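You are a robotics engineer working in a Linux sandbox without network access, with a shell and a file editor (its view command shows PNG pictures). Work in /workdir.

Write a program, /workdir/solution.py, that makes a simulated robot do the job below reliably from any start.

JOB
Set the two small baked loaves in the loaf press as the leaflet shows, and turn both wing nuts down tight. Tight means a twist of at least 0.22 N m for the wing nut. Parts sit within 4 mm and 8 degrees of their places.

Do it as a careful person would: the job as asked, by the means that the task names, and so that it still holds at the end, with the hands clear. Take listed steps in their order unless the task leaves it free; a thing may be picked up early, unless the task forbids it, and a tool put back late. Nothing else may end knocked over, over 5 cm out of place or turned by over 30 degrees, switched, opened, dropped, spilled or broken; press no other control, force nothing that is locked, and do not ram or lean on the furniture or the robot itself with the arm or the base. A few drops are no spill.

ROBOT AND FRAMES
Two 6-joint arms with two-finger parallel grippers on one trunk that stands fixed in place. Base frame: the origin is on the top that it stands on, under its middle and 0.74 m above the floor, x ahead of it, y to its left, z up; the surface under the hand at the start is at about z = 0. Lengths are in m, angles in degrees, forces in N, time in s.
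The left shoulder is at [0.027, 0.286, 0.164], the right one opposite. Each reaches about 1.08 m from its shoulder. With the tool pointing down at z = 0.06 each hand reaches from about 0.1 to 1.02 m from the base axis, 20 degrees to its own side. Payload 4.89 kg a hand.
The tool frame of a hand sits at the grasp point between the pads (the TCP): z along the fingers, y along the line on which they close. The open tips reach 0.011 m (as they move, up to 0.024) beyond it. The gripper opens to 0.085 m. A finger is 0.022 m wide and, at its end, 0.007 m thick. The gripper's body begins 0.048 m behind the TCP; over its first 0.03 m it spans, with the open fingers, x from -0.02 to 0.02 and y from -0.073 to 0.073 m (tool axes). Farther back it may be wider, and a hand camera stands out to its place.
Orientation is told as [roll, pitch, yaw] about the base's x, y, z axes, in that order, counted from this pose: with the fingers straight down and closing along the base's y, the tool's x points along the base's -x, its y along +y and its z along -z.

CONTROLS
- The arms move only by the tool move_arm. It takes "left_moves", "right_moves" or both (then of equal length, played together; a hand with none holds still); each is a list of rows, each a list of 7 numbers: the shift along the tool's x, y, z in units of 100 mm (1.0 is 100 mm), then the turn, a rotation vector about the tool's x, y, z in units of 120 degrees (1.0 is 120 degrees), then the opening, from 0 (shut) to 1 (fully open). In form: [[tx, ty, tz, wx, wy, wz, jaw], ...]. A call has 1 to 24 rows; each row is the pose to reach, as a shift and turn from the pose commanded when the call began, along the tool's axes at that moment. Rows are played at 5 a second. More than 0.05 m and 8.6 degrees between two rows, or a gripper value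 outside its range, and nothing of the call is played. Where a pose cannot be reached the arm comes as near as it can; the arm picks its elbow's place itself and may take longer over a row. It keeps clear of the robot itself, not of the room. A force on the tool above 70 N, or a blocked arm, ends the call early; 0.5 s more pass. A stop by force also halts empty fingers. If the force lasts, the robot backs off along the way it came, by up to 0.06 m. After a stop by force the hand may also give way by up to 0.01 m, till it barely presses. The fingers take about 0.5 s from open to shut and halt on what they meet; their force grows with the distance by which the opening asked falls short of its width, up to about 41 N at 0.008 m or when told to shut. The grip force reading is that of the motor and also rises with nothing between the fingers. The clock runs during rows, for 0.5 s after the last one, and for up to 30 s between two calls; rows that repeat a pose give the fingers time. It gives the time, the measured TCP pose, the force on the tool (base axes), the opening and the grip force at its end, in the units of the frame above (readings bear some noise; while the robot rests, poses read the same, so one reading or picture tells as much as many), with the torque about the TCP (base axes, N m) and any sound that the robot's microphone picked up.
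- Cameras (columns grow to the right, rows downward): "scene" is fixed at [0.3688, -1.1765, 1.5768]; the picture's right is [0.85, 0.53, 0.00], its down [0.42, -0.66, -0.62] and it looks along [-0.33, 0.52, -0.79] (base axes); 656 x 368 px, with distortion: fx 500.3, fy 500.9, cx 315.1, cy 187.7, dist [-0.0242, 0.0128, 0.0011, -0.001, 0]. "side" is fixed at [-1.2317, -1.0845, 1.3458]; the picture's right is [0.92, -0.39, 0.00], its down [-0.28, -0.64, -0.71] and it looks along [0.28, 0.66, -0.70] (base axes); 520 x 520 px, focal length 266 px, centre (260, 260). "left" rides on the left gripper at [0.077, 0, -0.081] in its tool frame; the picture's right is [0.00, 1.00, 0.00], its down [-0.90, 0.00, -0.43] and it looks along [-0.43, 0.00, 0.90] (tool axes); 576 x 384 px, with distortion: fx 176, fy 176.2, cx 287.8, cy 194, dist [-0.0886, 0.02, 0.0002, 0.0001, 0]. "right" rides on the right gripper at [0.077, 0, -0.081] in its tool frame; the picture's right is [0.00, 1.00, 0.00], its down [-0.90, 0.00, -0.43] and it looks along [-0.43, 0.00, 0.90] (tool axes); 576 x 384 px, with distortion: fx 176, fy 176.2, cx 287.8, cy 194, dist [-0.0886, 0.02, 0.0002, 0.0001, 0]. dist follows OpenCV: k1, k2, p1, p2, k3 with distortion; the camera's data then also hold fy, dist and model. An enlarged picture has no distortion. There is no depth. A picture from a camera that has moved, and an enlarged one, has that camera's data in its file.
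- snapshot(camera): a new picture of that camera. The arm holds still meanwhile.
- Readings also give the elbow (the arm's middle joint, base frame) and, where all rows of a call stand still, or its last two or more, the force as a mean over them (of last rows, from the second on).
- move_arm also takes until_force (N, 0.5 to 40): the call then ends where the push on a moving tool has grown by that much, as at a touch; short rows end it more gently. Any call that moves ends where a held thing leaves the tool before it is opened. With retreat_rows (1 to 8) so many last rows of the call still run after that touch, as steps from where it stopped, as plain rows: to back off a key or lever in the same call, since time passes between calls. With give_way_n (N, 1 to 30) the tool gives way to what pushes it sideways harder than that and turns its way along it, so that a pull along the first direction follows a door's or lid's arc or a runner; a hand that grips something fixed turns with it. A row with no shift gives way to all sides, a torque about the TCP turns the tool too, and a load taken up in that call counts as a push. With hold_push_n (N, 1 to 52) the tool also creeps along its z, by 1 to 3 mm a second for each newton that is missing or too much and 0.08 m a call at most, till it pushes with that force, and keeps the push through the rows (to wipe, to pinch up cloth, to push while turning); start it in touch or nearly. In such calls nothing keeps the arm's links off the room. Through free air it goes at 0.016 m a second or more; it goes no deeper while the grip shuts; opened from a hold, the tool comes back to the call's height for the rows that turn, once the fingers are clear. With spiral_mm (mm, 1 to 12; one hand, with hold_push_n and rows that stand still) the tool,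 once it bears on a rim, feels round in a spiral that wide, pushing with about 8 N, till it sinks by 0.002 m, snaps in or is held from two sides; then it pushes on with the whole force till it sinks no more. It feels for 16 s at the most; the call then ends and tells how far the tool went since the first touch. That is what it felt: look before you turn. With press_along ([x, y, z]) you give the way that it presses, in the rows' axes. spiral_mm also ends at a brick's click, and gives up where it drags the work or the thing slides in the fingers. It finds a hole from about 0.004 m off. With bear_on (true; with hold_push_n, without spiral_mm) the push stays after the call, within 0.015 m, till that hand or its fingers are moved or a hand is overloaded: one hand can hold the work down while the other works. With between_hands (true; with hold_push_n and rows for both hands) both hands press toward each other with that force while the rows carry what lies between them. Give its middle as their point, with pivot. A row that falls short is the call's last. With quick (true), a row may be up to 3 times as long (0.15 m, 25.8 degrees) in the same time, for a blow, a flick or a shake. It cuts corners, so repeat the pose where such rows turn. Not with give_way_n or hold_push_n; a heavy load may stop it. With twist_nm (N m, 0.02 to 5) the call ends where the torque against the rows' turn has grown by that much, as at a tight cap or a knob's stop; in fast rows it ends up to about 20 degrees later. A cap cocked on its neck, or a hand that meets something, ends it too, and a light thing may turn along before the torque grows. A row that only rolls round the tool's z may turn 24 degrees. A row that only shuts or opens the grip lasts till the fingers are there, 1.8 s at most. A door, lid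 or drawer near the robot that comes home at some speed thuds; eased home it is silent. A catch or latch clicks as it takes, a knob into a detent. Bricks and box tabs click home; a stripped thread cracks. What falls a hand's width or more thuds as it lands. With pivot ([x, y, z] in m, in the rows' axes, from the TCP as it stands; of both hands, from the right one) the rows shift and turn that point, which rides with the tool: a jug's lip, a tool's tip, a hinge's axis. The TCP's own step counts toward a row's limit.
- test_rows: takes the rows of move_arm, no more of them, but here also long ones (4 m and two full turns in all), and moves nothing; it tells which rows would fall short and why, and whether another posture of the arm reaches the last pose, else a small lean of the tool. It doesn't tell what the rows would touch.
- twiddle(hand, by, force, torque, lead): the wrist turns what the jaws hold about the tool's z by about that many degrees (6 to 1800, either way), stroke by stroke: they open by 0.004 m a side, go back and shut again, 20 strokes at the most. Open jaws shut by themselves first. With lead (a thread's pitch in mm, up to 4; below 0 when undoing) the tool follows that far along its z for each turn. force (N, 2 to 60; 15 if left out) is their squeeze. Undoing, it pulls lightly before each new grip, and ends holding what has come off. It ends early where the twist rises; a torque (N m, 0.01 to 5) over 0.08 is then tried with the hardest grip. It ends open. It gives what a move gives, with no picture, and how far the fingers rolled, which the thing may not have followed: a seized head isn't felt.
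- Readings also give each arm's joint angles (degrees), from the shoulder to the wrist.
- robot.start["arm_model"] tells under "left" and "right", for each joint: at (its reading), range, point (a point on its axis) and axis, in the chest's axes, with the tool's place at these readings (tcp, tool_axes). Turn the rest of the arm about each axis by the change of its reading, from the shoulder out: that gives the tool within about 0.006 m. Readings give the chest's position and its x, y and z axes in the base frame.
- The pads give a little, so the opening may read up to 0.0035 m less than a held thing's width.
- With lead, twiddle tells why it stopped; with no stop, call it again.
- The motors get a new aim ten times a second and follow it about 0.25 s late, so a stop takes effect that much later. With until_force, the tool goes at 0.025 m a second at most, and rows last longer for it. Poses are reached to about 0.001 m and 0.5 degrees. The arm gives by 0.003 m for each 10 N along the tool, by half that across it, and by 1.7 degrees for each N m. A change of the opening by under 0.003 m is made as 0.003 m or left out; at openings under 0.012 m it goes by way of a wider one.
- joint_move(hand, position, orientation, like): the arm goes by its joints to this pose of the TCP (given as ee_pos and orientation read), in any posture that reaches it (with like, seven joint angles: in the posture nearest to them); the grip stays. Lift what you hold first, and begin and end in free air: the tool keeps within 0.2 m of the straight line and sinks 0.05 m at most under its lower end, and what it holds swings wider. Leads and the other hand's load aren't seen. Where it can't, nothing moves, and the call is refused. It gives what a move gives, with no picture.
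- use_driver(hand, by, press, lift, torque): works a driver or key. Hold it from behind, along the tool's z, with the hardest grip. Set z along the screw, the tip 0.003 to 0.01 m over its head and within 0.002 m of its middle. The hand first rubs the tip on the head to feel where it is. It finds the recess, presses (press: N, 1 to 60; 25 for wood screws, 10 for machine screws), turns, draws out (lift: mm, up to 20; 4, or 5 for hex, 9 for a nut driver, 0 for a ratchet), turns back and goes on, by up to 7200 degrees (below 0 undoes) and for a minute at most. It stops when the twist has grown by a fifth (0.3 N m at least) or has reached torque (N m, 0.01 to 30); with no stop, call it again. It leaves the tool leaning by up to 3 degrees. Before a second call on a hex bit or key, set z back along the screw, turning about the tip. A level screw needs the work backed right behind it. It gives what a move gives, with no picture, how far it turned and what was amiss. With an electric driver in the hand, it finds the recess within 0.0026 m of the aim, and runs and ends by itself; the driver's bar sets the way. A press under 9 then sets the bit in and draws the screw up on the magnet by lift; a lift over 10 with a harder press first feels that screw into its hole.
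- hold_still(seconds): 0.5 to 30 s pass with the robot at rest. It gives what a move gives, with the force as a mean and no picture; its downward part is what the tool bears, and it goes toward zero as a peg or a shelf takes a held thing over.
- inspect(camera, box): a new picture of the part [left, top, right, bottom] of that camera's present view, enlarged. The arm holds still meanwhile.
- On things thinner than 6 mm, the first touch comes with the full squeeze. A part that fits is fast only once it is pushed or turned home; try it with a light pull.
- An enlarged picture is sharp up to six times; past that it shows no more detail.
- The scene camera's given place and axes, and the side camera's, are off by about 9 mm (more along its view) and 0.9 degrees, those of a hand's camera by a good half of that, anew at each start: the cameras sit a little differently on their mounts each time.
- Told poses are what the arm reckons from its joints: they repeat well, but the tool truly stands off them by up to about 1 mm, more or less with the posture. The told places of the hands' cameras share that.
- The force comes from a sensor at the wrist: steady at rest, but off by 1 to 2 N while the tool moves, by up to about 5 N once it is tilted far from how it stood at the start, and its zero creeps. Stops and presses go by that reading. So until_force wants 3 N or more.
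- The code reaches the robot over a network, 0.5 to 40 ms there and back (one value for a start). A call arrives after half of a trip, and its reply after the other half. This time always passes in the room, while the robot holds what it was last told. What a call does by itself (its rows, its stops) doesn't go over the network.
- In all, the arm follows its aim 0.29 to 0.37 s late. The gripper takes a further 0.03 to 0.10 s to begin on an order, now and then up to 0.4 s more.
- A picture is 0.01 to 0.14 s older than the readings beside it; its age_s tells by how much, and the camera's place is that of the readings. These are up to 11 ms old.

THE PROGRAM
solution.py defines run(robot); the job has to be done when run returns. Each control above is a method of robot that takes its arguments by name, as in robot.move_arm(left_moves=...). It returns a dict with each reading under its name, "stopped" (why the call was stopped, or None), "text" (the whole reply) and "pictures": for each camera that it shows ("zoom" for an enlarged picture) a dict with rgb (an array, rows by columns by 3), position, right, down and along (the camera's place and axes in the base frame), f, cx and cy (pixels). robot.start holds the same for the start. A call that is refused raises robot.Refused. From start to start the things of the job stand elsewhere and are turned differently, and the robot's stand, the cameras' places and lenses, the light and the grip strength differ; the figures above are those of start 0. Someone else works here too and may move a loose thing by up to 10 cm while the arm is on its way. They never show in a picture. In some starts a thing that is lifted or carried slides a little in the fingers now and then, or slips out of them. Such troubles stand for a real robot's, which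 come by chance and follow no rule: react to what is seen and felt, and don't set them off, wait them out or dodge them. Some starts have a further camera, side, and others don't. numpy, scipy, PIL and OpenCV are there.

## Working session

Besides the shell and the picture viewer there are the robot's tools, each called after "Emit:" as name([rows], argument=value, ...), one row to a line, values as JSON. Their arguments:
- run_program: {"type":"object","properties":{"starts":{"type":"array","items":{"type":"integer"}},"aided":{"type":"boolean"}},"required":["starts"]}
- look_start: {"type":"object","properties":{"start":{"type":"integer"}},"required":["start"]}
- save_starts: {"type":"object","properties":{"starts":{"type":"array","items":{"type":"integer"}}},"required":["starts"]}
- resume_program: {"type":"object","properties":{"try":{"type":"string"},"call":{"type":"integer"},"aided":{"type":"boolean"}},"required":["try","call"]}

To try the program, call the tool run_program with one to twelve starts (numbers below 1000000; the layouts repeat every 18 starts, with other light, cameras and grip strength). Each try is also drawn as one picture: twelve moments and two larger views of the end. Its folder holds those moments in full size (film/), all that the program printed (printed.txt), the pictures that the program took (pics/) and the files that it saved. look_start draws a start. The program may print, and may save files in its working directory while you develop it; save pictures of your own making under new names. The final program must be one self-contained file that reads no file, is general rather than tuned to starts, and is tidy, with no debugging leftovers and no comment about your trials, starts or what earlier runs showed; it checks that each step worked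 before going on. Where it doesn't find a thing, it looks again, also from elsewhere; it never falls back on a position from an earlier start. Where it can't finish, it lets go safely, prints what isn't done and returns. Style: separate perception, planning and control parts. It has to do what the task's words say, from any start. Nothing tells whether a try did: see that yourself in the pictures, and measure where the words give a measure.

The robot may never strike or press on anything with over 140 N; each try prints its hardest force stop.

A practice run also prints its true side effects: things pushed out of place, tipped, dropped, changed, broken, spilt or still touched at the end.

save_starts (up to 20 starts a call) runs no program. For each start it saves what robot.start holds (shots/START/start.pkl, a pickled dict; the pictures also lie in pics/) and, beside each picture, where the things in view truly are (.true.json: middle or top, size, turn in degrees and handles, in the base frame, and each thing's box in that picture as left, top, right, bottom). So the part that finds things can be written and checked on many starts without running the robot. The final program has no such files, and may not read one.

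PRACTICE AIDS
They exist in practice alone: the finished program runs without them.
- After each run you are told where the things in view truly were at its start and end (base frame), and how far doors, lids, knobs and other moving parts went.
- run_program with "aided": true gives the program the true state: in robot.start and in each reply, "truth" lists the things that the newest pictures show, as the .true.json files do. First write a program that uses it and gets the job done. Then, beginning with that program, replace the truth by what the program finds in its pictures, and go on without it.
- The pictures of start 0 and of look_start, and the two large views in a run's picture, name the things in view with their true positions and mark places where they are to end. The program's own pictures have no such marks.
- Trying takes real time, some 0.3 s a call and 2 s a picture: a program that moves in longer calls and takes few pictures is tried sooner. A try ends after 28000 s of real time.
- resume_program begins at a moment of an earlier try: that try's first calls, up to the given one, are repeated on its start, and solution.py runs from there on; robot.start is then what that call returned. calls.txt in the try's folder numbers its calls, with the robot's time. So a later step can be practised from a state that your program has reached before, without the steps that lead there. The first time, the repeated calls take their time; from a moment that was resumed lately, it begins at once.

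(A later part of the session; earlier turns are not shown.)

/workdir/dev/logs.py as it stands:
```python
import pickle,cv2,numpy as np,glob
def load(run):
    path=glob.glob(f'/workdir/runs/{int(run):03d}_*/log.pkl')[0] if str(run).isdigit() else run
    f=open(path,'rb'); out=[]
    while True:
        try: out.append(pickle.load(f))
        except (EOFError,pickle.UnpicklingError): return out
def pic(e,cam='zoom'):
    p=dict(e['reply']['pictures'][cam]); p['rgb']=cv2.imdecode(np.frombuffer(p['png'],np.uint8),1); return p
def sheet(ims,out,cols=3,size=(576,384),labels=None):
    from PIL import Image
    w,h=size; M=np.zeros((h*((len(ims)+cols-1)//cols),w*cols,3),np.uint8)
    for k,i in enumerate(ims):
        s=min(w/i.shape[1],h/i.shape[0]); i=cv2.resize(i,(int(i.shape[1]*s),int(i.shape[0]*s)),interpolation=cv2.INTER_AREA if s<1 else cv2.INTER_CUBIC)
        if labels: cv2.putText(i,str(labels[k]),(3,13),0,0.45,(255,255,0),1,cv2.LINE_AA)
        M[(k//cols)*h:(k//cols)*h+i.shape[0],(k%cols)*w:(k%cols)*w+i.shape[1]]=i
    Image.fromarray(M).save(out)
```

```bash
cd /workdir && cat /tmp/s3.py; python3 /tmp/s3.py 033_start133 700 726 left; python3 /tmp/s3.py 033_start133 990 1006 left; sed -n 200,240p runs/033_start133/notes.txt | cut -c1-200
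```

```text
import sys; sys.path.insert(0,'/workdir/dev')
exec(open('/workdir/dev/logs.py').read())
import numpy as np
np.set_printoptions(precision=1,suppress=True,linewidth=200)
L=load(f'/workdir/runs/{sys.argv[1]}/log.pkl'); h=sys.argv[4]
for n in range(int(sys.argv[2]),int(sys.argv[3])):
    e=L[n]; r=e['reply']
    if h+'_ee_pos' in r and r.get(h+'_ee_pos') is not None:
        tr=[(t['name'],np.round(np.array(t['centre'])*1e3),t['tilt']) for t in r.get('truth',[]) if 'base' in t['name'] or 'bar' in t['name']]
        print(n,e.get('name',e.keys()),r['t'],np.array(r[h+'_ee_pos'])*1e3,np.array(r[h+'_orientation']),'F',np.array(r[h+'_contact_force']),'T',r[h+'_ft_torque'],'gap',r[h+'_finger_gap'],r[h+'_grip_force'],r['stopped'], 'heard' in r['text'],tr)
    else: print(n,e.get('name'),[(t['name'],np.round(np.array(t['centre'])*1e3),t['tilt']) for t in r.get('truth',[]) if 'base' in t['name'] or 'bar' in t['name']])
700 test_rows [('press base', array([195.,  -5.,  80.]), 0), ('press bar', array([297.,  -5.,  19.]), 0)]
701 test_rows [('press base', array([195.,  -5.,  80.]), 0), ('press bar', array([297.,  -5.,  19.]), 0)]
702 move_arm 846.4 [299.6 259.6 560.1] [  0.   -0.1 -89.8] F [0.  0.3 0.2] T [-0.04, 0.0, -0.02] gap 0.0536 0.1 None False [('press base', array([195.,  -5.,  80.]), 0), ('press bar', array([297.,  -5.,  19.]), 0)]
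703 hold_still 847.5 [299.6 259.6 560.1] [  0.   -0.1 -89.8] F [0.1 0.1 0.4] T [0.0, 0.01, -0.03] gap 0.0536 0.0 None False [('press base', array([195.,  -5.,  80.]), 0), ('press bar', array([297.,  -5.,  19.]), 0)]
704 inspect [('press base', array([195.,  -5.,  80.]), 0), ('press bar', array([297.,  -5.,  19.]), 0)]
705 inspect [('press base', array([195.,  -5.,  80.]), 0), ('press bar', array([297.,  -5.,  19.]), 0)]
706 inspect [('press base', array([195.,  -5.,  80.]), 0), ('press bar', array([297.,  -5.,  19.]), 0)]
707 inspect [('press base', array([195.,  -5.,  80.]), 0), ('press bar', array([297.,  -5.,  19.]), 0)]
708 test_rows [('press base', array([195.,  -5.,  80.]), 0), ('press bar', array([297.,  -5.,  19.]), 0)]
709 test_rows [('press base', array([195.,  -5.,  80.]), 0), ('press bar', array([297.,  -5.,  19.]), 0)]
710 move_arm 851.6 [299.6 259.6 560.1] [  0.   -0.1 -89.8] F [-0.1  0.1  0.3] T [-0.01, -0.03, -0.02] gap 0.0536 0.1 None False [('press base', array([195.,  -5.,  80.]), 0), ('press bar', array([297.,  -5.,  19.]), 0)]
711 hold_still 852.6 [299.6 259.6 560.1] [  0.   -0.1 -89.8] F [0.2 0.4 0.3] T [-0.05, 0.01, -0.02] gap 0.0536 0.0 None False [('press base', array([195.,  -5.,  80.]), 0), ('press bar', array([297.,  -5.,  19.]), 0)]
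712 inspect [('press base', array([195.,  -5.,  80.]), 0), ('press bar', array([297.,  -5.,  19.]), 0)]
713 inspect [('press base', array([195.,  -5.,  80.]), 0), ('press bar', array([297.,  -5.,  19.]), 0)]
714 inspect [('press base', array([195.,  -5.,  80.]), 0), ('press bar', array([297.,  -5.,  19.]), 0)]
715 inspect [('press base', array([195.,  -5.,  80.]), 0), ('press bar', array([297.,  -5.,  19.]), 0)]
716 test_rows [('press base', array([195.,  -5.,  80.]), 0), ('press bar', array([297.,  -5.,  19.]), 0)]
717 move_arm 862.0 [299.6 259.5 560.1] [  0.   -0.1 -89.8] F [0.  0.3 0.3] T [-0.04, 0.0, -0.02] gap 0.0536 0.1 None False [('press base', array([195.,  -5.,  80.]), 0), ('press bar', array([297.,  -5.,  19.]), 0)]
718 hold_still 863.1 [299.6 259.6 560.1] [  0.   -0.1 -89.8] F [0.1 0.2 0.3] T [-0.03, 0.01, -0.01] gap 0.0536 0.0 None False [('press base', array([195.,  -5.,  80.]), 0), ('press bar', array([297.,  -5.,  19.]), 0)]
719 test_rows [('press base', array([195.,  -5.,  80.]), 0), ('press bar', array([297.,  -5.,  19.]), 0)]
720 test_rows [('press base', array([195.,  -5.,  80.]), 0), ('press bar', array([297.,  -5.,  19.]), 0)]
721 move_arm 866.5 [581.5  82.3 481.1] [ -0.2   3.4 -89.8] F [-2.4 -0.1 -0.3] T [0.01, -0.2, -0.06] gap 0.0536 0.0 stopped in row 14 (left hand): the force on the tool passed its limit at 70 N (the readings are from after the stop); the commanded pose is now the measured one False [('press base', array([195.,  -5.,  80.]), 0), ('press bar', array([297.,  -5.,  19.]), 0)]
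722 hold_still 867.5 [581.2  82.8 481.4] [ -0.5   3.6 -90. ] F [-2.7 -0.5  0.7] T [0.02, -0.32, -0.1] gap 0.0536 0.0 None False [('press base', array([195.,  -5.,  80.]), 0), ('press bar', array([297.,  -5.,  19.]), 0)]
723 move_arm 868.6 [581.1  83.1 481.3] [ -0.6   3.6 -89.9] F [-2.7 -0.4  0.3] T [0.04, -0.32, -0.08] gap 0.0536 0.1 None False [('press base', array([195.,  -5.,  80.]), 0), ('press bar', array([297.,  -5.,  19.]), 0)]
724 hold_still 869.6 [581.   83.1 481.3] [ -0.6   3.6 -89.9] F [-2.3 -0.4  0.3] T [0.04, -0.27, -0.07] gap 0.0536 0.0 None False [('press base', array([195.,  -5.,  80.]), 0), ('press bar', array([297.,  -5.,  19.]), 0)]
725 test_rows [('press base', array([195.,  -5.,  80.]), 0), ('press bar', array([297.,  -5.,  19.]), 0)]
990 inspect [('press base', array([195.,  -5.,  80.]), 0), ('press bar', array([297.,  -5.,  19.]), 0)]
991 inspect [('press base', array([195.,  -5.,  80.]), 0), ('press bar', array([297.,  -5.,  19.]), 0)]
992 test_rows [('press base', array([195.,  -5.,  80.]), 0), ('press bar', array([297.,  -5.,  19.]), 0)]
993 test_rows [('press base', array([195.,  -5.,  80.]), 0), ('press bar', array([297.,  -5.,  19.]), 0)]
994 move_arm 1182.9 [474.6 479.6 282. ] [ -0.2 -11.9   0. ] F [-1.   0.6  1.2] T [-0.08, -0.08, -0.04] gap 0.0536 0.1 None False [('press base', array([195.,  -5.,  80.]), 0), ('press bar', array([297.,  -5.,  19.]), 0)]
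995 hold_still 1184.0 [474.6 479.5 282. ] [ -0.2 -11.9  -0.1] F [-1.   0.5  1.3] T [-0.07, -0.08, -0.04] gap 0.0536 0.1 None False [('press base', array([195.,  -5.,  80.]), 0), ('press bar', array([297.,  -5.,  19.]), 0)]
996 inspect [('press base', array([195.,  -5.,  80.]), 0), ('press bar', array([297.,  -5.,  19.]), 0)]
997 inspect [('press base', array([195.,  -5.,  80.]), 0), ('press bar', array([297.,  -5.,  19.]), 0)]
998 inspect [('press base', array([195.,  -5.,  80.]), 0), ('press bar', array([297.,  -5.,  19.]), 0)]
999 inspect [('press base', array([195.,  -5.,  80.]), 0), ('press bar', array([297.,  -5.,  19.]), 0)]
1000 test_rows [('press base', array([195.,  -5.,  80.]), 0), ('press bar', array([297.,  -5.,  19.]), 0)]
1001 test_rows [('press base', array([195.,  -5.,  80.]), 0), ('press bar', array([297.,  -5.,  19.]), 0)]
1002 move_arm 1190.3 [664.3 231.1 315.9] [  3.2   5.3 -69.4] F [-4.7  2.4  2.8] T [-0.16, -0.47, 0.11] gap 0.0536 0.1 stopped in row 14 (left hand): the force on the tool passed its limit at 70 N (the readings are from after the stop); the commanded pose is now the measured one False [('press base', array([195.,  -5.,  80.]), 0), ('press bar', array([297.,  -5.,  19.]), 0)]
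1003 hold_still 1191.4 [664.2 231.4 316. ] [  3.1   5.5 -69.5] F [-4.   2.9  2.4] T [-0.23, -0.47, 0.12] gap 0.0536 0.0 None False [('press base', array([195.,  -5.,  80.]), 0), ('press bar', array([297.,  -5.,  19.]), 0)]
1004 move_arm 1192.5 [664.2 231.4 316. ] [  3.1   5.5 -69.5] F [-4.   3.3  2.5] T [-0.24, -0.47, 0.14] gap 0.0536 0.0 None False [('press base', array([195.,  -5.,  80.]), 0), ('press bar', array([297.,  -5.,  19.]), 0)]
1005 hold_still 1193.5 [664.2 231.4 316. ] [  3.1   5.5 -69.5] F [-4.1  3.4  2.3] T [-0.23, -0.46, 0.14] gap 0.0536 0.0 None False [('press base', array([195.,  -5.,  80.]), 0), ('press bar', array([297.,  -5.,  19.]), 0)]
 1220 #1044 PICK spacer right [196.5 -56.8  97.9] cost 0.0+0.1+0.1 tilt 1/1 
 1247 #1048   fit refit spacer 0.84 seen1.00 d [-0.1 -0.4 -0.  -0.  -0.  -0. ] err[-0.5 -0.2  0.9] yaw0.0 tilt0.6/0
 1252 #1050   feel False left [ 1.  -0.1  0.2] dF [-0.1 -0.4  0.1]
 1253 #1052   fit refit spacer 0.87 seen1.00 d [ 0.3 -0.4 -0.  -0.  -0.1 -0. ] err[-0.2 -0.6  0.9] yaw0.0 tilt0.6/0
 1253 #1052   fit refit spacer 0.81 seen1.00 d [-0.1  0.2 -0.1 -0.  -0.  -0. ] err[-0.3 -0.4  0.8] yaw0.0 tilt0.6/0
 1259 #1057   held gap 32.1 N 40.3 F [-0.5  0.7 -0.2]
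 1261 #1064   fit measure_base base 0.55 seen0.51 d [ 0.1  0.   0.  -0.1  0.1  0. ] err[-0.8  0.3  1.3] yaw0.2 tilt0.2/0
 1261 #1065   fit _measure_hold spacer 0.79 seen0.84 d [-0.6 -1.4 -0.5 -0.1  0.5 -0. ] err[-0.4 -0.2  0.3] yaw0.0 tilt0.9/1
 1261 #1065   in hand d [ 1.4 -0.6  0.5 -0.3  0.4 -0. ]
 1261 #1065   fit measure_host plate 0.59 seen0.57 d [-0.6 -1.3  0.7 -0.   0.  -0.6] err[-2.2 -0.4  0.9] yaw0.7 tilt0.6/0
 1264 #1068   fit _measure_hold spacer 0.79 seen0.84 d [ 0.2  0.1 -0.2 -0.2 -0.1  0. ] err[-0.3 -0.3  0. ] yaw0.0 tilt0.5/1
 1264 #1068   in hand d [-0.2 -0.1  0.2  0.2  0.  -0. ]
 1264 #1068   fit measure_host plate 0.69 seen0.41 d [ 0.   0.2 -0.5 -0.  -0.  -0.2] err[-2.1 -0.2  0.4] yaw0.5 tilt0.6/0
 1269 #1070   feel False left [-0.3  0.1  0.2] dF [-0.3  0.4 -0.4]
 1273 #1074   fit finds_seated spacer 0.85 seen0.84 d [-0.5 -0.2 -0.1  0.4 -0.2 -0. ] err[-0.6 -0.4  0.6] yaw0.0 tilt0.3/0
 1273 #1074   likeness 1.08
 1273 #1075 PICK bar right [296.4  -4.2  19.5] cost 0.0+0.2+0.2 tilt 0/0 
 1278 #1079   fit refit bar 0.89 seen1.00 d [ 0.  -0.1 -0.1 -0.2  0.   0.2] err[-0.6  0.8  0.4] yaw0.2 tilt0.4/0
 1282 #1081   feel False left [0.  0.4 0.2] dF [ 0.2 -0.1 -0.6]
 1283 #1083   fit refit bar 0.93 seen0.62 d [ 0.3 -0.1 -0.   0.   0.   0. ] err[-0.3  0.6  0.3] yaw0.2 tilt0.4/0
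 1283 #1083   fit refit bar 0.88 seen0.81 d [-0.2  0.1 -0.1 -0.  -0.   0. ] err[-0.4  0.7  0.3] yaw0.2 tilt0.4/0
 1289 #1088   held gap 32.1 N 41.3 F [0.1 0.4 0. ]
 1293 #1095   fit measure_base base 0.83 seen0.08 d [ 0.1  0.1 -0.1  0.  -0.   0. ] err[-0.7  0.3  1.1] yaw0.2 tilt0.3/0
 1293 #1096   fit _measure_hold bar 0.90 seen0.55 d [ 0.4  0.  -0.6  0.4  1.2 -0.1] err[-0.2 -0.1 -1.2] yaw0.3 tilt1.3/1
 1293 #1096   in hand d [-0.  -0.4  0.6 -1.2 -0.4  0.1]
 1293 #1096   fit measure_host base 0.77 seen0.08 d [-0.  -0.   0.  -0.1 -0.  -0. ] err[-0.8  0.4  1.2] yaw0.2 tilt0.2/0
 1295 #1099   fit _measure_hold bar 0.92 seen0.54 d [-0.1 -0.  -0.3 -0.1 -0.2  0. ] err[-0.9 -0.6 -1.4] yaw0.3 tilt0.3/1
 1295 #1099   in hand d [ 0.   0.1  0.3  0.2  0.1 -0. ]
 1295 #1099   fit measure_host base 0.87 seen0.08 d [-0.1 -0.1 -0.  -0.  -0.  -0. ] err[-0.9  0.3  1.2] yaw0.2 tilt0.2/0
 1302 #1101   feel True left [ 0.1 -0.2  0.3] dF [0.3 0.3 0.5]
 1307 #1105   fit finds_seated bar 0.88 seen0.91 d [-0.1  0.3 -0.3 -0.1  0.   0.1] err[-0.9  0.5  0.3] yaw0.2 tilt0.1/0
 1307 #1105   likeness 1.03
 1307 #1106 PICK washer right [369.1  80.8  22.7] cost 0.0+0.3+0.1 tilt 0/0 
 1313 #1110   fit refit washer 0.74 seen1.00 d [-0.  -0.6 -0.   0.  -0.   0. ] err[-0.9  0.2  0.7] yaw0.0 tilt0.1/0
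 1318 #1112   feel False left [-0.1  0.   0.3] dF [0.  0.4 0.4]
 1319 #1114   fit refit washer 0.79 seen1.00 d [-0.1 -0.3 -0.   0.  -0.   0. ] err[-1.  -0.1  0.7] yaw0.0 tilt0.1/0
 1319 #1114   fit refit washer 0.76 seen1.00 d [ 0.1  0.2 -0.1  0.  -0.   0. ] err[-1.   0.   0.6] yaw0.0 tilt0.1/0
 1325 #1119   held gap 23.9 N 41.2 F [-0.5  0.9  0.2]
 1329 #1126   fit measure_base base 0.57 seen0.39 d [-0.1  0.3  0.   0.1  0.1 -0. ] err[-0.9  0.5  1.2] yaw0.2 tilt0.3/0
 1329 #1127   fit _measure_hold washer 0.84 seen0.90 d [ 0.6 -0.4 -0.1 -0.1 -0.1  0. ] err[-0.4 -0.3 -0.1] yaw0.0 tilt0.2/1
 1329 #1127   in hand d [-0.1 -0.7  0.1  0.2 -0.  -0. ]
```

```bash
cd /workdir && cat src/e_finder.py src/f_scene.py
```

```text
# ======================================================================================
# Perception: finding the board and the parts
# ======================================================================================

def square(point, reach):
    """The region (x from, x to, y from, y to) round a point."""
    return point[0] - reach, point[0] + reach, point[1] - reach, point[1] + reach


class Plan:
    """A level grid over a region, on which views can be laid together."""

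    def __init__(self, region, step):
        self.step = step
        self.x, self.y = np.meshgrid(np.arange(*region[:2], step), np.arange(*region[2:], step))

    def points(self, z):
        return np.stack([self.x, self.y, z + 0 * self.x], -1)

    def cells(self, points):
        """The rows and the columns of points."""
        return tuple(np.rint((points[..., k] - grid[0, 0]) / self.step).astype(int) for k, grid in ((1, self.y), (0, self.x)))

    def material(self, views, name, z, besides=()):
        """The mean likelihood of a material at a height, leaving out the pixels of some known parts."""
        total, count = np.zeros(self.x.shape, np.float32), np.zeros(self.x.shape, np.float32)
        for view in views:
            pixels = view.project(self.points(z))[0]
            known = sum((view.silhouette(thing.kind.shape, thing.pose) for thing in besides), np.zeros_like(view.filled, np.uint8))
            shown = sample((view.open_pixels() & (cv2.dilate(known, np.ones((5, 5))) == 0)).astype(np.uint8), pixels) > 0
            total += shown * sample(view.material(name), pixels)
            count += shown
        return total / np.maximum(count, 1)

    def stencil(self, shape, T, band):
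        """A filter that takes the mean over a shape's footprint, less the mean over a band round it."""
        half = int((np.abs(transform(T, shape.corners)[:, :2]).max() + band) / self.step) + 2
        inside = np.zeros((2 * half + 1, 2 * half + 1), np.uint8)
        for piece in shape.pieces:
            outline = np.rint(8 * (transform(T, piece)[:, :2] / self.step + half)).astype(np.int32)
            cv2.fillConvexPoly(inside, cv2.convexHull(outline), 1, shift=3)
        around = band_round(inside, band / self.step)
        return (inside / inside.sum() - around / around.sum()).astype(np.float32)


def band_round(mask, width):
    gaps = cv2.distanceTransform(1 - mask, cv2.DIST_L2, 3)
    return (gaps > 0) & (gaps <= max(width, 1.5))


def lone_peaks(image, reach):
    """How far each peak of an image stands out from whatever runs on for a reach to two opposite sides."""
    ways = ring(2 * reach / MM, 0, sides=24)[:12, :2].round()
    stripes = np.max([np.minimum(*(ndimage.shift(image, side * way, order=0) for side in (-1, 1))) for way in ways], 0)
    return (image - stripes.clip(0)) * (image == ndimage.maximum_filter(image, 7))


def board_hue(views):
    """The hue of the green board as one camera shows it."""
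    hues = np.vstack([view.hues()[view.filled][::23] for view in views])
    green = np.array(PLAIN_GREEN)
    for reach in (0.22, 0.15, 0.1, 0.1):
        near = np.linalg.norm(hues - green, axis=1) < reach
        if near.any():
            green = np.median(hues[near], 0)
    return green


def find_board(views, region):
    """The pose of the green board, with its y pointing away from the robot, or None."""
    plan = Plan(region, 3 * MM)
    height = 2 * BOARD_SOLID.half[2]
    green = ndimage.binary_opening(plan.material(views, "green", height) > 0.6, iterations=3)
    if green.sum() * plan.step ** 2 < BOARD_SOLID.half[0] * BOARD_SOLID.half[1]:
        return None
    corners = cv2.boxPoints(cv2.minAreaRect(np.c_[plan.x[green], plan.y[green]].astype(np.float32))).astype(float)
    length = max(corners[1] - corners[0], corners[2] - corners[1], key=np.linalg.norm)
    guess = shift(*corners.mean(0)) @ turn(EZ, heading(length * -np.sign(length[1])))
    return fit_shape(BOARD_SHAPE, guess, views, 14 * MM, belief([0.02, 0.02, 1e-6], [1e-4, 1e-4, 3]), 0.8 * MM).pose


def find_leaflet(views, board):
    """The pose of the leaflet that stands behind the board."""
    hold = belief([0.03, 0.03, 1e-6], [1e-4, 1e-4, 3])
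    fits = [fit_shape(LEAFLET_SHAPE, board @ shift(x=along) @ LEAFLET_BEHIND_BOARD, views, 16 * MM, hold, 1 * MM)
            for along in (0, -0.025, 0.025)]
    return max(fits, key=lambda fit: fit.score).pose


class Ground:
    """The table top and solids on it, on which parts come to rest."""
    TIPPINGS = [np.array([np.eye(3)] + [turn(axis, step)[:3, :3] for axis in ring(2000, 0, sides=24)]) for step in (8, 8, 8, 8, 4, 2, 1)]

    def __init__(self, solids):
        self.solids = solids

    def heights(self, points):
        """The height of the topmost surface at the place of each point."""
        heights = np.zeros(points.shape[:-1])
        for solid in self.solids:
            near = ((points[..., :2] > solid.low[:2]) & (points[..., :2] < solid.high[:2])).all(-1)
            if near.any():
                heights[near] = np.maximum(heights[near], solid.tops(points[near]))
        return heights

    def gap(self, kind, T):
        """How far a part stays from all that could carry it; below zero where it is sunk into something."""
        points = transform(T, kind.surface)
        near = [solid for solid in self.solids if (solid.low < points.max(0) + 0.02).all() and (solid.high > points.min(0) - 0.02).all()]
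        return min([points[:, 2].min()] + [solid.distances(points).min() for solid in near])

    def level(self, kind, T):
        """The pose of a part that is set down, without tipping, on what is under its middle."""
        return moved(T, EZ * (self.heights(transform(T, [kind.middle]))[0] - transform(T, kind.skin)[:, 2].min()))

    def resting(self, kind, T):
        """The poses in which a part may come to rest at a place: level, and tipped over whatever is uneven there."""
        poses, centre = [self.level(kind, T)], transform(T, kind.centre)
        plan = Plan(square(centre, 1.5 * kind.radius + 0.02), max(1.5 * MM, kind.radius / 60))
        relief, points = ndimage.maximum_filter(self.heights(plan.points(0)), 2), transform(T, kind.surface)
        if np.ptp(relief[plan.cells(points + 5 * MM * unit(points - centre))]) < MM:
            return poses
        for pivot in centre + np.vstack([0 * EZ, ring(min(kind.radius / 3 / MM, 16), 0, sides=6)]):
            R = np.eye(3)
            for tippings in self.TIPPINGS:
                tipped = pivot * [1, 1, 0] + (points - pivot) @ (tippings @ R).swapaxes(1, 2)
                lifts = (relief[plan.cells(tipped)] - tipped[..., 2]).max(1)
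                R = tippings[(lifts + 1e-6 * np.sign(np.arange(len(lifts)))).argmin()] @ R
            settled = pose(R, (*pivot[:2], lifts.min())) @ shift(*-pivot) @ T
            if all(turn_between(settled, known) > 5 or distance(settled, known) > 4 * MM for known in poses):
                poses.append(settled)
        return poses


def colour_contrast(kind, T, views):
    """How much more of the part's material its silhouette holds than a band round it."""
    contrasts, weights = [], []
    for view in views:
        pixels, depth = view.project(transform(T, kind.shape.corners))
        band = 4 * MM * view.f / depth.mean()
        low, high = (np.clip(end, 0, view.size).astype(int) for end in (pixels.min(0) - band, pixels.max(0) + band + 2))
        if (high - low).min() > 4:
            window = np.s_[low[1]:high[1], low[0]:high[0]]
            inside, shown = view.silhouette(kind.shape, T, low, high - low), view.open_pixels()[window]
            likely = view.material(kind.material)[window]
            within, around = likely[shown & (inside > 0)], likely[shown & band_round(inside, band)]
            if len(around) > 20 and len(within) > 0.3 * inside.sum() > 0:
                contrasts.append(within.mean() - around.mean())
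                weights.append(len(within) * (depth.mean() / view.f) ** 2)  # the area in sight
    return float(np.average(contrasts, weights=weights)) if contrasts else 0.0


def top_likeness(kind, T, view):
    """How well the colours on top of an upright part, a little inside its outline, suit its material."""
    body = kind.shape.pieces[0]
    outline = body[ConvexHull(body[:, :2]).vertices, :2]
    band = 0.75 * np.linspace(outline, np.roll(outline, 1, 0), 8, endpoint=False).reshape(-1, 2)
    probes = transform(T, np.c_[band, np.full(len(band), body[:, 2].max())])
    probes = probes[view.sees(probes)]
    return float(sample(view.material(kind.material), view.project(probes)[0][None]).mean()) if len(probes) else 0.0


def resting_belief(T, level, rolls=False, spread=8 * MM):
    """What is known beforehand of a part that rests at about a pose."""
    hold = belief([spread, spread, 0.15 * MM], [0.15, 0.15, 20]) if level else belief([spread, spread, 4 * MM], [7, 7, 20])
    if rolls and level:
        axis = T[:3, 2]
        hold[3:, 3:] = belief(1, [0.7, 15, 20], pose(np.c_[unit(np.cross(axis, EZ)), axis, EZ]))[3:, 3:]
    return hold


def hollowness(walls, T, views):
    """Above zero where the edges inside a hollow part are seen, and below zero where they ought to be but are not."""
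    matches = [EdgeMatch(view, walls, T, 3 * MM) for view in views]
    return sum((match.pull(T, 1.2 * MM)[4] - 0.25).sum() for match in matches if match.count) / (len(views) * len(walls.samples))


def judged(kind, fit, views):
    """A fit whose score also counts what is seen within its silhouette."""
    if fit.score == 0:
        return fit
    inner = 0.0 if kind.walls is None else hollowness(kind.walls, fit.pose, views)
    colour = min(1.0, colour_contrast(kind, fit.pose, views) / 0.8)
    return replace(fit, score=(0.6 * fit.score + 0.4 * colour + 0.7 * inner) * min(1.0, 0.5 + fit.seen))


class Finder:
    """Searches views of a region for the parts of one kind: first by colour and footprint, then by their edges."""
    HOPELESS_SCORE, GOOD_SCORE, SURE_SCORE = 0.3, 0.45, 0.68
    LEAST_CONTRAST = 0.12

    def __init__(self, kind, views, region, scene):
        self.kind, self.views, self.region, self.scene = kind, views, region, scene
        self.floor, self.heap, self.world = scene.floor(), scene.heap(), Ground(scene.solids())
        self.alike = [thing for thing in scene.known() if thing.kind.material == kind.material]
        self.least_score = self.HOPELESS_SCORE if kind is BASE else self.GOOD_SCORE  # much of the base may be covered

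    def find(self, count):
        """The poses of up to count parts besides the known ones, the surest first."""
        usual, unusual = ([rest for rest in self.kind.rests if rest.usual == usual] for usual in (True, False))
        piled = [rest for rest in self.kind.rests if not rest.raised]
        fits = []
        for rests, ground, besides in ((usual, self.floor, self.alike), (unusual, self.floor, self.alike), (piled, self.heap, ())):
            places = itertools.islice(self._places(rests, ground, besides), count + 4)
            while len(self._apart(fits, self.SURE_SCORE)) < count and rests and (guesses := next(places, None)):
                fits.append(self._best_fit(guesses, ground))
        return self._apart(fits, self.least_score)[:count]

    def rough_pose(self):
        """Where the colours alone put an upright part, or None."""
        guesses = next(self._places(self.kind.rests[:1], self.floor, ()), None)
        return self.floor.level(self.kind, guesses[0][1]) if guesses else None

    def misses(self, thing):
        """Whether the views show the place of a known part, and the part is not there."""
        (x, y, _), views = thing.middle, self._showing(thing.middle)
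        if not (views and self.region[0] < x < self.region[1] and self.region[2] < y < self.region[3]):
            return False
        fit = self.scene.fitted(thing, views, thing.pose, 4 * MM, thing.resting_belief())
        return fit.seen > 0.3 and judged(self.kind, fit, views).score < self.least_score

    def _showing(self, point):
        """The views in which nothing but other parts may hide a point."""
        for view in self.views:
            view.blockers = []
        return [view for view in self.views if view.sees(point[None])[0]]

    def _apart(self, fits, least_score):
        """The poses of the good fits, the best first, without those that lie in the place of a known or a better one."""
        middles, poses = [thing.middle for thing in self.scene.known() if thing.kind is self.kind], []
        for fit in sorted(fits, key=lambda fit: -fit.score):
            middle = transform(fit.pose, self.kind.middle)
            if fit.score > least_score and all(np.hypot(*(middle - taken)[:2]) > min(0.6 * self.kind.radius, 0.03) for taken in middles):
                middles.append(middle)
                poses.append(fit.pose)
        return poses

    def _places(self, rests, ground, besides):
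        """For one place after the other, the likeliest first: the (rest, pose) guesses that suit the colours there."""
        kind = self.kind
        plan = Plan(self.region, 3 * MM if kind.radius > 0.04 else 1.5 * MM)
        relief, guesses, responses = ground.heights(plan.points(0)), [], []
        for rest in rests:
            height = np.ptp(transform(rest.tip, kind.shape.pieces[0])[:, 2])
            likely = plan.material(self.views, kind.material, relief + rest.raised + kind.colour_level * height, besides)
            for yaw in np.arange(0, max(rest.period, 1), kind.yaw_step):
                guesses.append((rest, kind.lying(rest, yaw)))
                responses.append(cv2.filter2D(likely, -1, plan.stencil(kind.shape, guesses[-1][1], 8 * MM)))
        responses = np.array(responses)
        peaks = lone_peaks(responses.max(0), 1.6 * kind.radius / plan.step)
        peaks *= Ground(self.scene.furniture()).heights(plan.points(0)) == 0
        while peaks.max() > self.LEAST_CONTRAST:
            peak = np.unravel_index(peaks.argmax(), peaks.shape)
            gaps = np.hypot(plan.x - plan.x[peak], plan.y - plan.y[peak])
            near = gaps < 8 * MM
            local, x, y = responses[:, near], plan.x[near], plan.y[near]
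            order = np.argsort(-local.max(1))
            if kind.radius > 0.04:
                order = [k for rest in rests for k in [k for k in order if guesses[k][0] is rest][:3]]
            yield [(guesses[k][0], shift(x[local[k].argmax()], y[local[k].argmax()]) @ guesses[k][1]) for k in order]
            peaks[gaps < min(1.2 * kind.radius, 0.05)] = 0

    def _best_fit(self, guesses, ground):
        """The best fit from the guesses at one place; a doubtful one is tried again from all round it."""
        views = self._showing(transform(ground.level(self.kind, guesses[0][1]), self.kind.middle)) or self.views
        tried = sorted(((self._rested_fit(rest, guess, ground, views), rest, guess) for rest, guess in guesses),
                       key=lambda entry: entry[0].score)
        best = tried[-1][0]
        for _, rest, guess in {id(entry[1]): entry for entry in tried}.values():
            for way in ring(16, 0, sides=6):
                if self.HOPELESS_SCORE < best.score < self.SURE_SCORE:
                    best = max(best, self._rested_fit(rest, moved(guess, way), ground, views), key=lambda fit: fit.score)
        if self.kind.walls:  # a hollow part has the same outline with its opening at the other end
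            turned = best.pose @ self.kind.flip
            if hollowness(self.kind.walls, turned, views) > hollowness(self.kind.walls, best.pose, views) + 0.04:
                return replace(best, pose=turned)
        return best

    def _rested_fit(self, rest, guess, ground, views):
        fits = []
        for T in ground.resting(self.kind, guess):
            level = turn_between(T, guess) < 0.5
            hold = resting_belief(T, level, rest.rolls)
            fit = fit_shape(self.kind.shape, moved(T, EZ * rest.raised), views, 6 * MM, hold)
            if fit.score > self.HOPELESS_SCORE and not level:
                fit = fit_shape(self.kind.shape, fit.pose, views, 5 * MM, hold)
            fit = judged(self.kind, fit, views)
            fits.append(replace(fit, score=fit.score - self._doubt(rest, fit.pose)))
        return max(fits, key=lambda fit: fit.score)

    def _doubt(self, rest, T):
        """What speaks against a pose: it is rare, nothing carries it, a known part has the same colour there, or it has been refuted."""
        explained = any(Ground(thing.solids()).heights(transform(T, [self.kind.middle])).any() for thing in self.alike)
        unsupported = 0.0 if rest.raised else np.clip(abs(self.world.gap(self.kind, T)) / MM - 2.5, 0, 10)
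        refutations = sum(self.kind.is_alike(T, refuted) for thing in self.scene.of_kind(self.kind) for refuted in thing.refuted)
        untouched = all(thing.pose is None for thing in self.scene.of_kind(self.kind))
        return (0.12 if untouched else 0.04) * (not rest.usual) + 0.04 * unsupported + 0.08 * (explained + refutations)


class Scene:
    """What is known of the work place: the robot's stand, the board, the leaflet and the parts."""
    REGION = (0.05, 0.64, -0.5, 0.54)
    SURROUNDINGS = [drum_solid(100, 0, 1200),                    # the robot's mast
                    box_solid(2000, 800, 0, 200, y=1050),        # the counter to the left, with its things
                    box_solid(400, 3000, 0, 1200, x=1050)]       # the wall ahead
    LOOSE_HEIGHT, PRESS_HEIGHT, LEAFLET_HEIGHT = 0.075, 0.17, 0.28

    def __init__(self, feet):
        self.fixtures = self.SURROUNDINGS + [drum_solid(165, 0, 55).at(shift(*foot[:2])) for foot in feet]
        self.board = self.leaflet = None
        self.pegs = []  # those of the board, on which the washers lie
        self.things = [Thing(kind, lost=True) for kind in KINDS for _ in range(kind.count)]
        self.base = self.of_kind(BASE)[0]

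    def of_kind(self, kind):
        return [thing for thing in self.things if thing.kind is kind]

    def known(self, without=()):
        return [thing for thing in self.things if not thing.lost and thing not in without]

    def unknown_height(self):
        """The height under which things may stand that are not where they are thought to be."""
        return self.LEAFLET_HEIGHT if self.leaflet is None else self.PRESS_HEIGHT if self.base.lost else self.LOOSE_HEIGHT

    def furniture(self):
        """The solids that have nothing to do with the job."""
        return self.fixtures + ([] if self.leaflet is None else [LEAFLET_SOLID.at(self.leaflet)])

    def bodies(self, without=()):
        """The solids of the parts and of the pegs."""
        return self.pegs + [solid for thing in self.known(without) for solid in thing.solids()]

    def floor(self):
        """The table and the bare board."""
        return Ground([] if self.board is None else [BOARD_SOLID.at(self.board)])

    def heap(self, without=()):
        """The table with the board and all that lies on them."""
        return Ground(self.floor().solids + self.bodies(without))

    def solids(self, without=()):
        return self.furniture() + self.heap(without).solids

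    def fitted(self, thing, views, guess, reach, hold):
        """A fit of a part's pose that leaves out the edges which other parts hide."""
        for view in views:
            view.blockers = [(near.kind.walls or near.kind.shape, near.pose) for near in self.known([thing])
                             if distance(near.pose, guess) < near.kind.radius + thing.kind.radius + 0.1]
        fit = fit_shape(thing.kind.shape, guess, views, reach, hold)
        if thing.kind.is_round:
            fit.pose = unspun(fit.pose, guess)
        return fit

    def move_board(self, T):
        self.pegs, self.board = [peg.at(T @ inverse(self.board)) for peg in self.pegs], T

    def refute(self, thing):
        """Notes that a close look has not shown a part in the pose on record."""
        thing.refuted += (thing.pose,)
        self.lose(thing)

    def lose(self, thing):
        """Marks a part as one to be searched for. What has been placed on the base is lost along with it."""
        for other_thing in self.things:
            other_thing.lost |= other_thing is thing or (thing is self.base and other_thing.placed)

    def record(self, thing, T):
        """Notes where a part has been found. What has been placed on the base has moved along with it."""
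        if thing is self.base and thing.pose is not None:
            T = min(T @ BASE.symmetries, key=lambda variant: turn_between(variant, thing.pose))
            for rider in self.things:
                if rider.placed and rider is not thing:
                    rider.pose, rider.lost = T @ inverse(thing.pose) @ rider.pose, False
        thing.pose, thing.lost = T, False
```

```bash
cd /workdir && ls runs/033_start133 runs/033_start133/film | head -40; cat src/n_room.py src/o_paths.py; sed -n 1,130p src/p_planner.py
```

```text
runs/033_start133:
calls.txt
film
film.png
finds.pkl
fits.pkl
log.pkl
notes.txt
pics
printed.txt
solution.py

runs/033_start133/film:
00_0s.png
01_45s.png
02_126s.png
03_177s.png
04_281s.png
05_438s.png
06_683s.png
07_908s.png
08_1123s.png
09_1312s.png
10_1646s.png
11_2024s.png


@functools.lru_cache(256)
def hand_balls(gap):
    """Balls that fill the gripper at an opening, in the tool frame: those of its body, then the fingers'."""
    y, z = gap / 2 / MM, finger_reach(gap) / MM
    body = [(0, 0, -120, 42), (0, 0, -155, 41), (0, 0, -190, 41), (0, 0, -225, 44), (0, 0, -260, 46),
            (80, 0, -99, 20), (52, 0, -115, 13), (-42, 0, -96, 18), (-42, 0, -112, 18),
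            (0, 9, -68, 21), (0, -9, -68, 21), (0, 24, -88, 21), (0, -24, -88, 21)]
    finger = [(x, y + 3.5, z - back, 3.7) for x in (-7.5, 0, 7.5) for back in (3.7, 10, 17, 25, 33)]
    finger += [(x, y + out, z, 0) for x in (-10.5, 10.5) for out in (0, 7)]
    finger += [(0, y + 7, z - back, 7) for back in (13, 24, 35)]
    for x in (-1, 1):
        finger += list(string_of_balls((5 * x, y + 25, z - 51), (5 * x, 61, -85), 10, 4))
        finger += list(string_of_balls((11 * x, y + 9, z - 46), (11 * x, 13, -77), 9, 4))
    return MM * np.array(body), MM * np.vstack([finger, np.array(finger) * [1, -1, 1, 1]])


class Room:
    """The solids and balls that a moving arm has to keep clear of."""
    FAR = 0.03

    def __init__(self, solids, balls):
        self.solids, self.balls = solids, balls

    def clearance(self, centres, radii, floor=0.0):
        """For each row of balls, its least distance from anything in the room, up to FAR."""
        gaps = np.minimum(centres[..., 2] - radii - floor, self.FAR)
        low, high = centres.min((0, 1)) - radii.max() - self.FAR, centres.max((0, 1)) + radii.max() + self.FAR
        radii = np.broadcast_to(radii, gaps.shape)
        for solid in self.solids:
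            if (solid.low < high).all() and (solid.high > low).all():
                near = centres[..., 2] - radii < solid.high[2] + self.FAR
                gaps[near] = np.minimum(gaps[near], solid.distances(centres[near]) - radii[near])
        for ball in self.balls:
            if (ball[:3] - ball[3] < high).all() and (ball[:3] + ball[3] > low).all():
                gaps = np.minimum(gaps, np.linalg.norm(centres - ball[:3], axis=-1) - ball[3] - radii)
        return gaps.min(1)


def placed_balls(poses, balls):
    return np.einsum("nij,mj->nmi", poses[:, :3, :3], balls[:, :3]) + poses[:, None, :3, 3]


def ball_gaps(centres, radii, other_centres, other_radii):
    """Row by row, the least distance between two sets of balls."""
    squares = (centres ** 2).sum(-1)[:, :, None] + (other_centres ** 2).sum(-1)[:, None] - 2 * centres @ other_centres.swapaxes(1, 2)
    return (np.sqrt(np.abs(squares)) - radii[:, None] - other_radii).min((1, 2))


@functools.lru_cache(1)
def open_hand_balls():
    """A few balls that fill the fully open hand: those of the gripper, then those of the wrist behind it."""
    body, fingers = hand_balls(FULL_OPENING)
    balls = np.vstack([body, fingers[fingers[:, 3] > 5 * MM]])
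    return balls[balls[:, 2] > -0.14], balls[balls[:, 2] <= -0.14]


class Reach:
    """Tells where one arm can go in a room."""
    ARM_MARGIN, BODY_MARGIN = 16 * MM, 2 * MM
    SELF_MARGIN = 26 * MM  # the robot will not bring its own parts any nearer to each other
    BLOCKED = -2 * MM

    def __init__(self, kinematics, room, floor):
        self.kinematics, self.room = kinematics, room
        self.floor = floor  # the height that the hand and its load have to stay above

    def check(self, poses, gap, load=None):
        """Joint angles and clearances of a stack of tool poses; the clearance is -1 where out of reach."""
        angles, reached = self.kinematics.solve(poses)
        clearance = np.where(reached, Room.FAR, -1.0)
        body, fingers = hand_balls(round(gap, 3))
        for balls in (fingers, body + [0, 0, 0, self.BODY_MARGIN], load):
            alive = clearance > self.BLOCKED
            if balls is not None and alive.any():
                gaps = self.room.clearance(placed_balls(poses[alive], balls), balls[:, 3], self.floor)
                clearance[alive] = np.minimum(clearance[alive], gaps)
        alive = clearance > self.BLOCKED
        if alive.any():
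            clearance[alive] = np.minimum(clearance[alive], self._arm_clearance(angles[alive], poses[alive], load))
        return angles, clearance

    def _arm_clearance(self, angles, poses, load):
        """How far the arm's links stay from the room, from each other and from the hand and its load."""
        arm = self.kinematics
        link, centres, radii = arm.link_of_ball, arm.link_centres(angles), arm.balls[:, 3]
        gripper, wrist = open_hand_balls()
        pairs = [(placed_balls(poses, gripper), gripper[:, 3] + self.SELF_MARGIN, link < 4),
                 (placed_balls(poses, wrist), wrist[:, 3] + self.SELF_MARGIN, link < 2),
                 (centres[:, link > 2], radii[link > 2] + self.SELF_MARGIN + 8 * MM, link < 2)]
        if load is not None:
            pairs.append((placed_balls(poses, load[::4]), load[::4, 3] + self.ARM_MARGIN, link < 4))
        gaps = [ball_gaps(places, sizes, centres[:, near], radii[near]) for places, sizes, near in pairs]
        return np.min(gaps + [self.room.clearance(centres[:, link > 0], radii[link > 0] + self.ARM_MARGIN)], 0)


def arm_balls(kinematics, angles):
    """Balls that the other arm has to keep out of, in the base frame."""
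    hand = np.vstack(open_hand_balls())
    centres = np.vstack([kinematics.link_centres(angles)[0], placed_balls(kinematics.poses(angles), hand)[0]])
    return np.c_[centres, np.r_[kinematics.balls[:, 3], hand[:, 3]] + Reach.SELF_MARGIN]


def load_balls(kind, in_hand):
    """Points all over a held part, in the tool frame."""
    points = sparse(kind.skin, 8 * MM)
    return np.c_[transform(in_hand, points), np.full(len(points), 2 * MM)]


def eased(rows):
    """Shares of a way, row by row, that start and end at half speed."""
    steps = np.ones(int(np.ceil(max(rows, 1))) + 1)
    steps[[0, -1]] = 0.5
    return np.cumsum(steps) / steps.sum()


def straight(A, B, step=ROW_STEP):
    return list(blend(A, B, eased(max(distance(A, B) / step, turn_between(A, B) / ROW_TURN))))


def by_joints(kinematics, first, last):
    """Rows of tool poses along the way on which all joints turn evenly."""
    probe = kinematics.poses(np.linspace(first, last, 13))
    rate = max(max(distance(A, B) / ROW_STEP, turn_between(A, B) / ROW_TURN) for A, B in zip(probe, probe[1:]))
    return list(kinematics.poses(first + (last - first) * eased(12 * rate)[:, None]))


def thinned(path, count):
    """At most count poses of a path, evenly spread and ending with its last."""
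    return [path[i] for i in np.unique(np.linspace(len(path) - 1, 0, count, endpoint=False).round().astype(int))]


def nearest_on_path(path, T):
    """The pose on a path of rows that is nearest to T."""
    best = []
    for A, B in zip(path, path[1:]):
        way, offset = (difference(end, A) * [1, 1, 1, 0.1, 0.1, 0.1] for end in (B, T))
        share = np.clip(offset @ way / max(way @ way, 1e-12), 0, 1)
        best.append((np.linalg.norm(offset - share * way), blend(A, B, [share])[0]))
    return min(best, key=lambda entry: entry[0])[1]


PARKED = {"left": shift(0.3, 0.26, 0.56) @ turn(EZ, -90) @ DOWN, "right": shift(0.3, -0.26, 0.56) @ turn(EZ, 90) @ DOWN}


class Router:
    """Plans collision-free ways for one arm at a time."""
    WANTED, LEAST = 14 * MM, 3 * MM
    LIFTS = (0.0, 0.02, 0.05, 0.08, 0.12, 0.18, 0.26)

    def __init__(self, kinematics, scene):
        self.kinematics, self.scene = kinematics, scene

    def angles(self, hand, T):
        return self.kinematics[hand].solve(T[None])[0][0]

    def reach(self, hand, without=(), floor=0.0, other_pose=None):
        """The reach of a hand while the other one is at a pose, or parked."""
        idle = other(hand)
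        balls = arm_balls(self.kinematics[idle], self.angles(idle, PARKED[idle] if other_pose is None else other_pose))
        return Reach(self.kinematics[hand], Room(self.scene.solids(without), balls), floor)

    def _ascent(self, reach, T, height, gap, load):
        """A pose so much higher to which the straight way is free: right above if that can be, or else aslant. Or None."""
        if height <= 0:
            return T
        need = max(-0.05, min(self.LEAST, reach.check(T[None], gap, load)[1][0] - 2 * MM))
        outward = turn(EZ, heading(T[:3, 3] - reach.kinematics.points[0]))
        for slant, yaw in [(0, 0), *itertools.product((0.5, 1.2), (0, 60, -60, 120, -120, 180))]:
            top = moved(T, height * EZ + min(height, 0.1) * slant * (outward @ turn(EZ, yaw))[:3, 0])
            if reach.check(blend(T, top, np.linspace(0, 1, 12)), gap, load)[1].min() >= need:
                return top
        return None

    def routes(self, hand, poses, target, gap, load=None):
        """Rows that take a hand up, across and down to the target, for each free way; the better ones first."""
        arm, start = self.kinematics[hand], poses[hand]
        held, points = (None, None) if load is None else (load.thing, load.balls)
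        floor = 0.0 if held is self.scene.base else self.scene.unknown_height()
        low, high = (self.reach(hand, [held], level, poses[other(hand)]) for level in (0.0, floor))
        balls = np.vstack(hand_balls(round(gap, 3)) + (() if load is None else (points,)))
        lowest = (placed_balls(np.array([start, target]), balls)[..., 2] - balls[:, 3]).min(1)
        narrow, ends = [], {}
        for detour, lift in itertools.product((False, True), self.LIFTS):
            if lift not in ends:
                ends[lift] = [self._ascent(low, T, floor + self.WANTED + 2 * MM + lift - z, gap, points) for T, z in zip((start, target), lowest)]
            first, last = ends[lift]
            if first is None or last is None:
                continue
            stations = [self.angles(hand, T) for T in (first, last)]
            if detour:
                open_air = self.angles(hand, shift(0.4, PARKED[hand][1, 3], 0.25 + lift) @ DOWN)
                stations.insert(1, np.r_[open_air[:5], (stations[0][5] + stations[1][5]) / 2])
            legs = [by_joints(arm, *ends) for ends in zip(stations, stations[1:])]
            across = np.vstack([np.linspace(a, b, 4 * len(leg)) for a, b, leg in zip(stations, stations[1:], legs)])
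            clearance = high.check(arm.poses(across), gap, points)[1]
            freeing = np.logical_and.accumulate(clearance > np.maximum.accumulate(clearance) - MM)
            clearance = clearance[freeing.sum() - 1:]  # a tight start is of no matter while the way only gets freer
            at_ends = min(clearance[0], clearance[-1]) - MM
            legs = [straight(start, first)] * (distance(start, first) > MM) + legs
            legs += [straight(last, target)] * (distance(last, target) > MM)
            path = [T for leg in legs for T in leg + leg[-1:]]
            if clearance.min() > min(self.WANTED, max(2 * self.LEAST, at_ends)):
                yield path
            elif clearance.min() > min(self.LEAST, max(at_ends, Reach.BLOCKED)):
                narrow.append((clearance.min(), path))
        yield from (path for _, path in sorted(narrow, key=lambda entry: -entry[0]))


@dataclass
class Load:
    """A part in a hand."""
    hand: str
    thing: Thing
    in_hand: np.ndarray  # its pose in the tool frame
    grip: Grip           # the one that it was taken with
    transfer: "Transfer" = None  # the one that it was taken for, while it is worth another try

    @property
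    def balls(self):
        return load_balls(self.thing.kind, self.in_hand)


@dataclass
class Stance:
    """Where a hand takes or leaves a part, and the way up from there."""
    cost: float
    tool: np.ndarray
    variant: np.ndarray
    rise: np.ndarray
    opening: float

    @property
    def up(self):
        return unit(self.rise)

    @property
    def above(self):
        return moved(self.tool, self.rise)


@dataclass
class Transfer:
    thing: Thing
    seat: Seat
    hand: str
    grip: Grip
    pick: Stance
    place: Stance

    @property
    def cost(self):
        return self.grip.cost + self.pick.cost + self.place.cost

    @property
    def outcome(self):
        """The pose in which the part ends."""
        return self.thing.kind.landed(self.seat.pose @ self.place.variant)

    @property
    def handy(self):
        """Whether the grip is a good one, and the hand has room and a good view at the seat."""
        return self.grip.fallen is None and max(self.grip.cost, self.place.cost) < 3


@dataclass
class Drag:
    """A way of leading the base by one of its posts, while its other end trails."""
    thing: Thing
    hand: str
```

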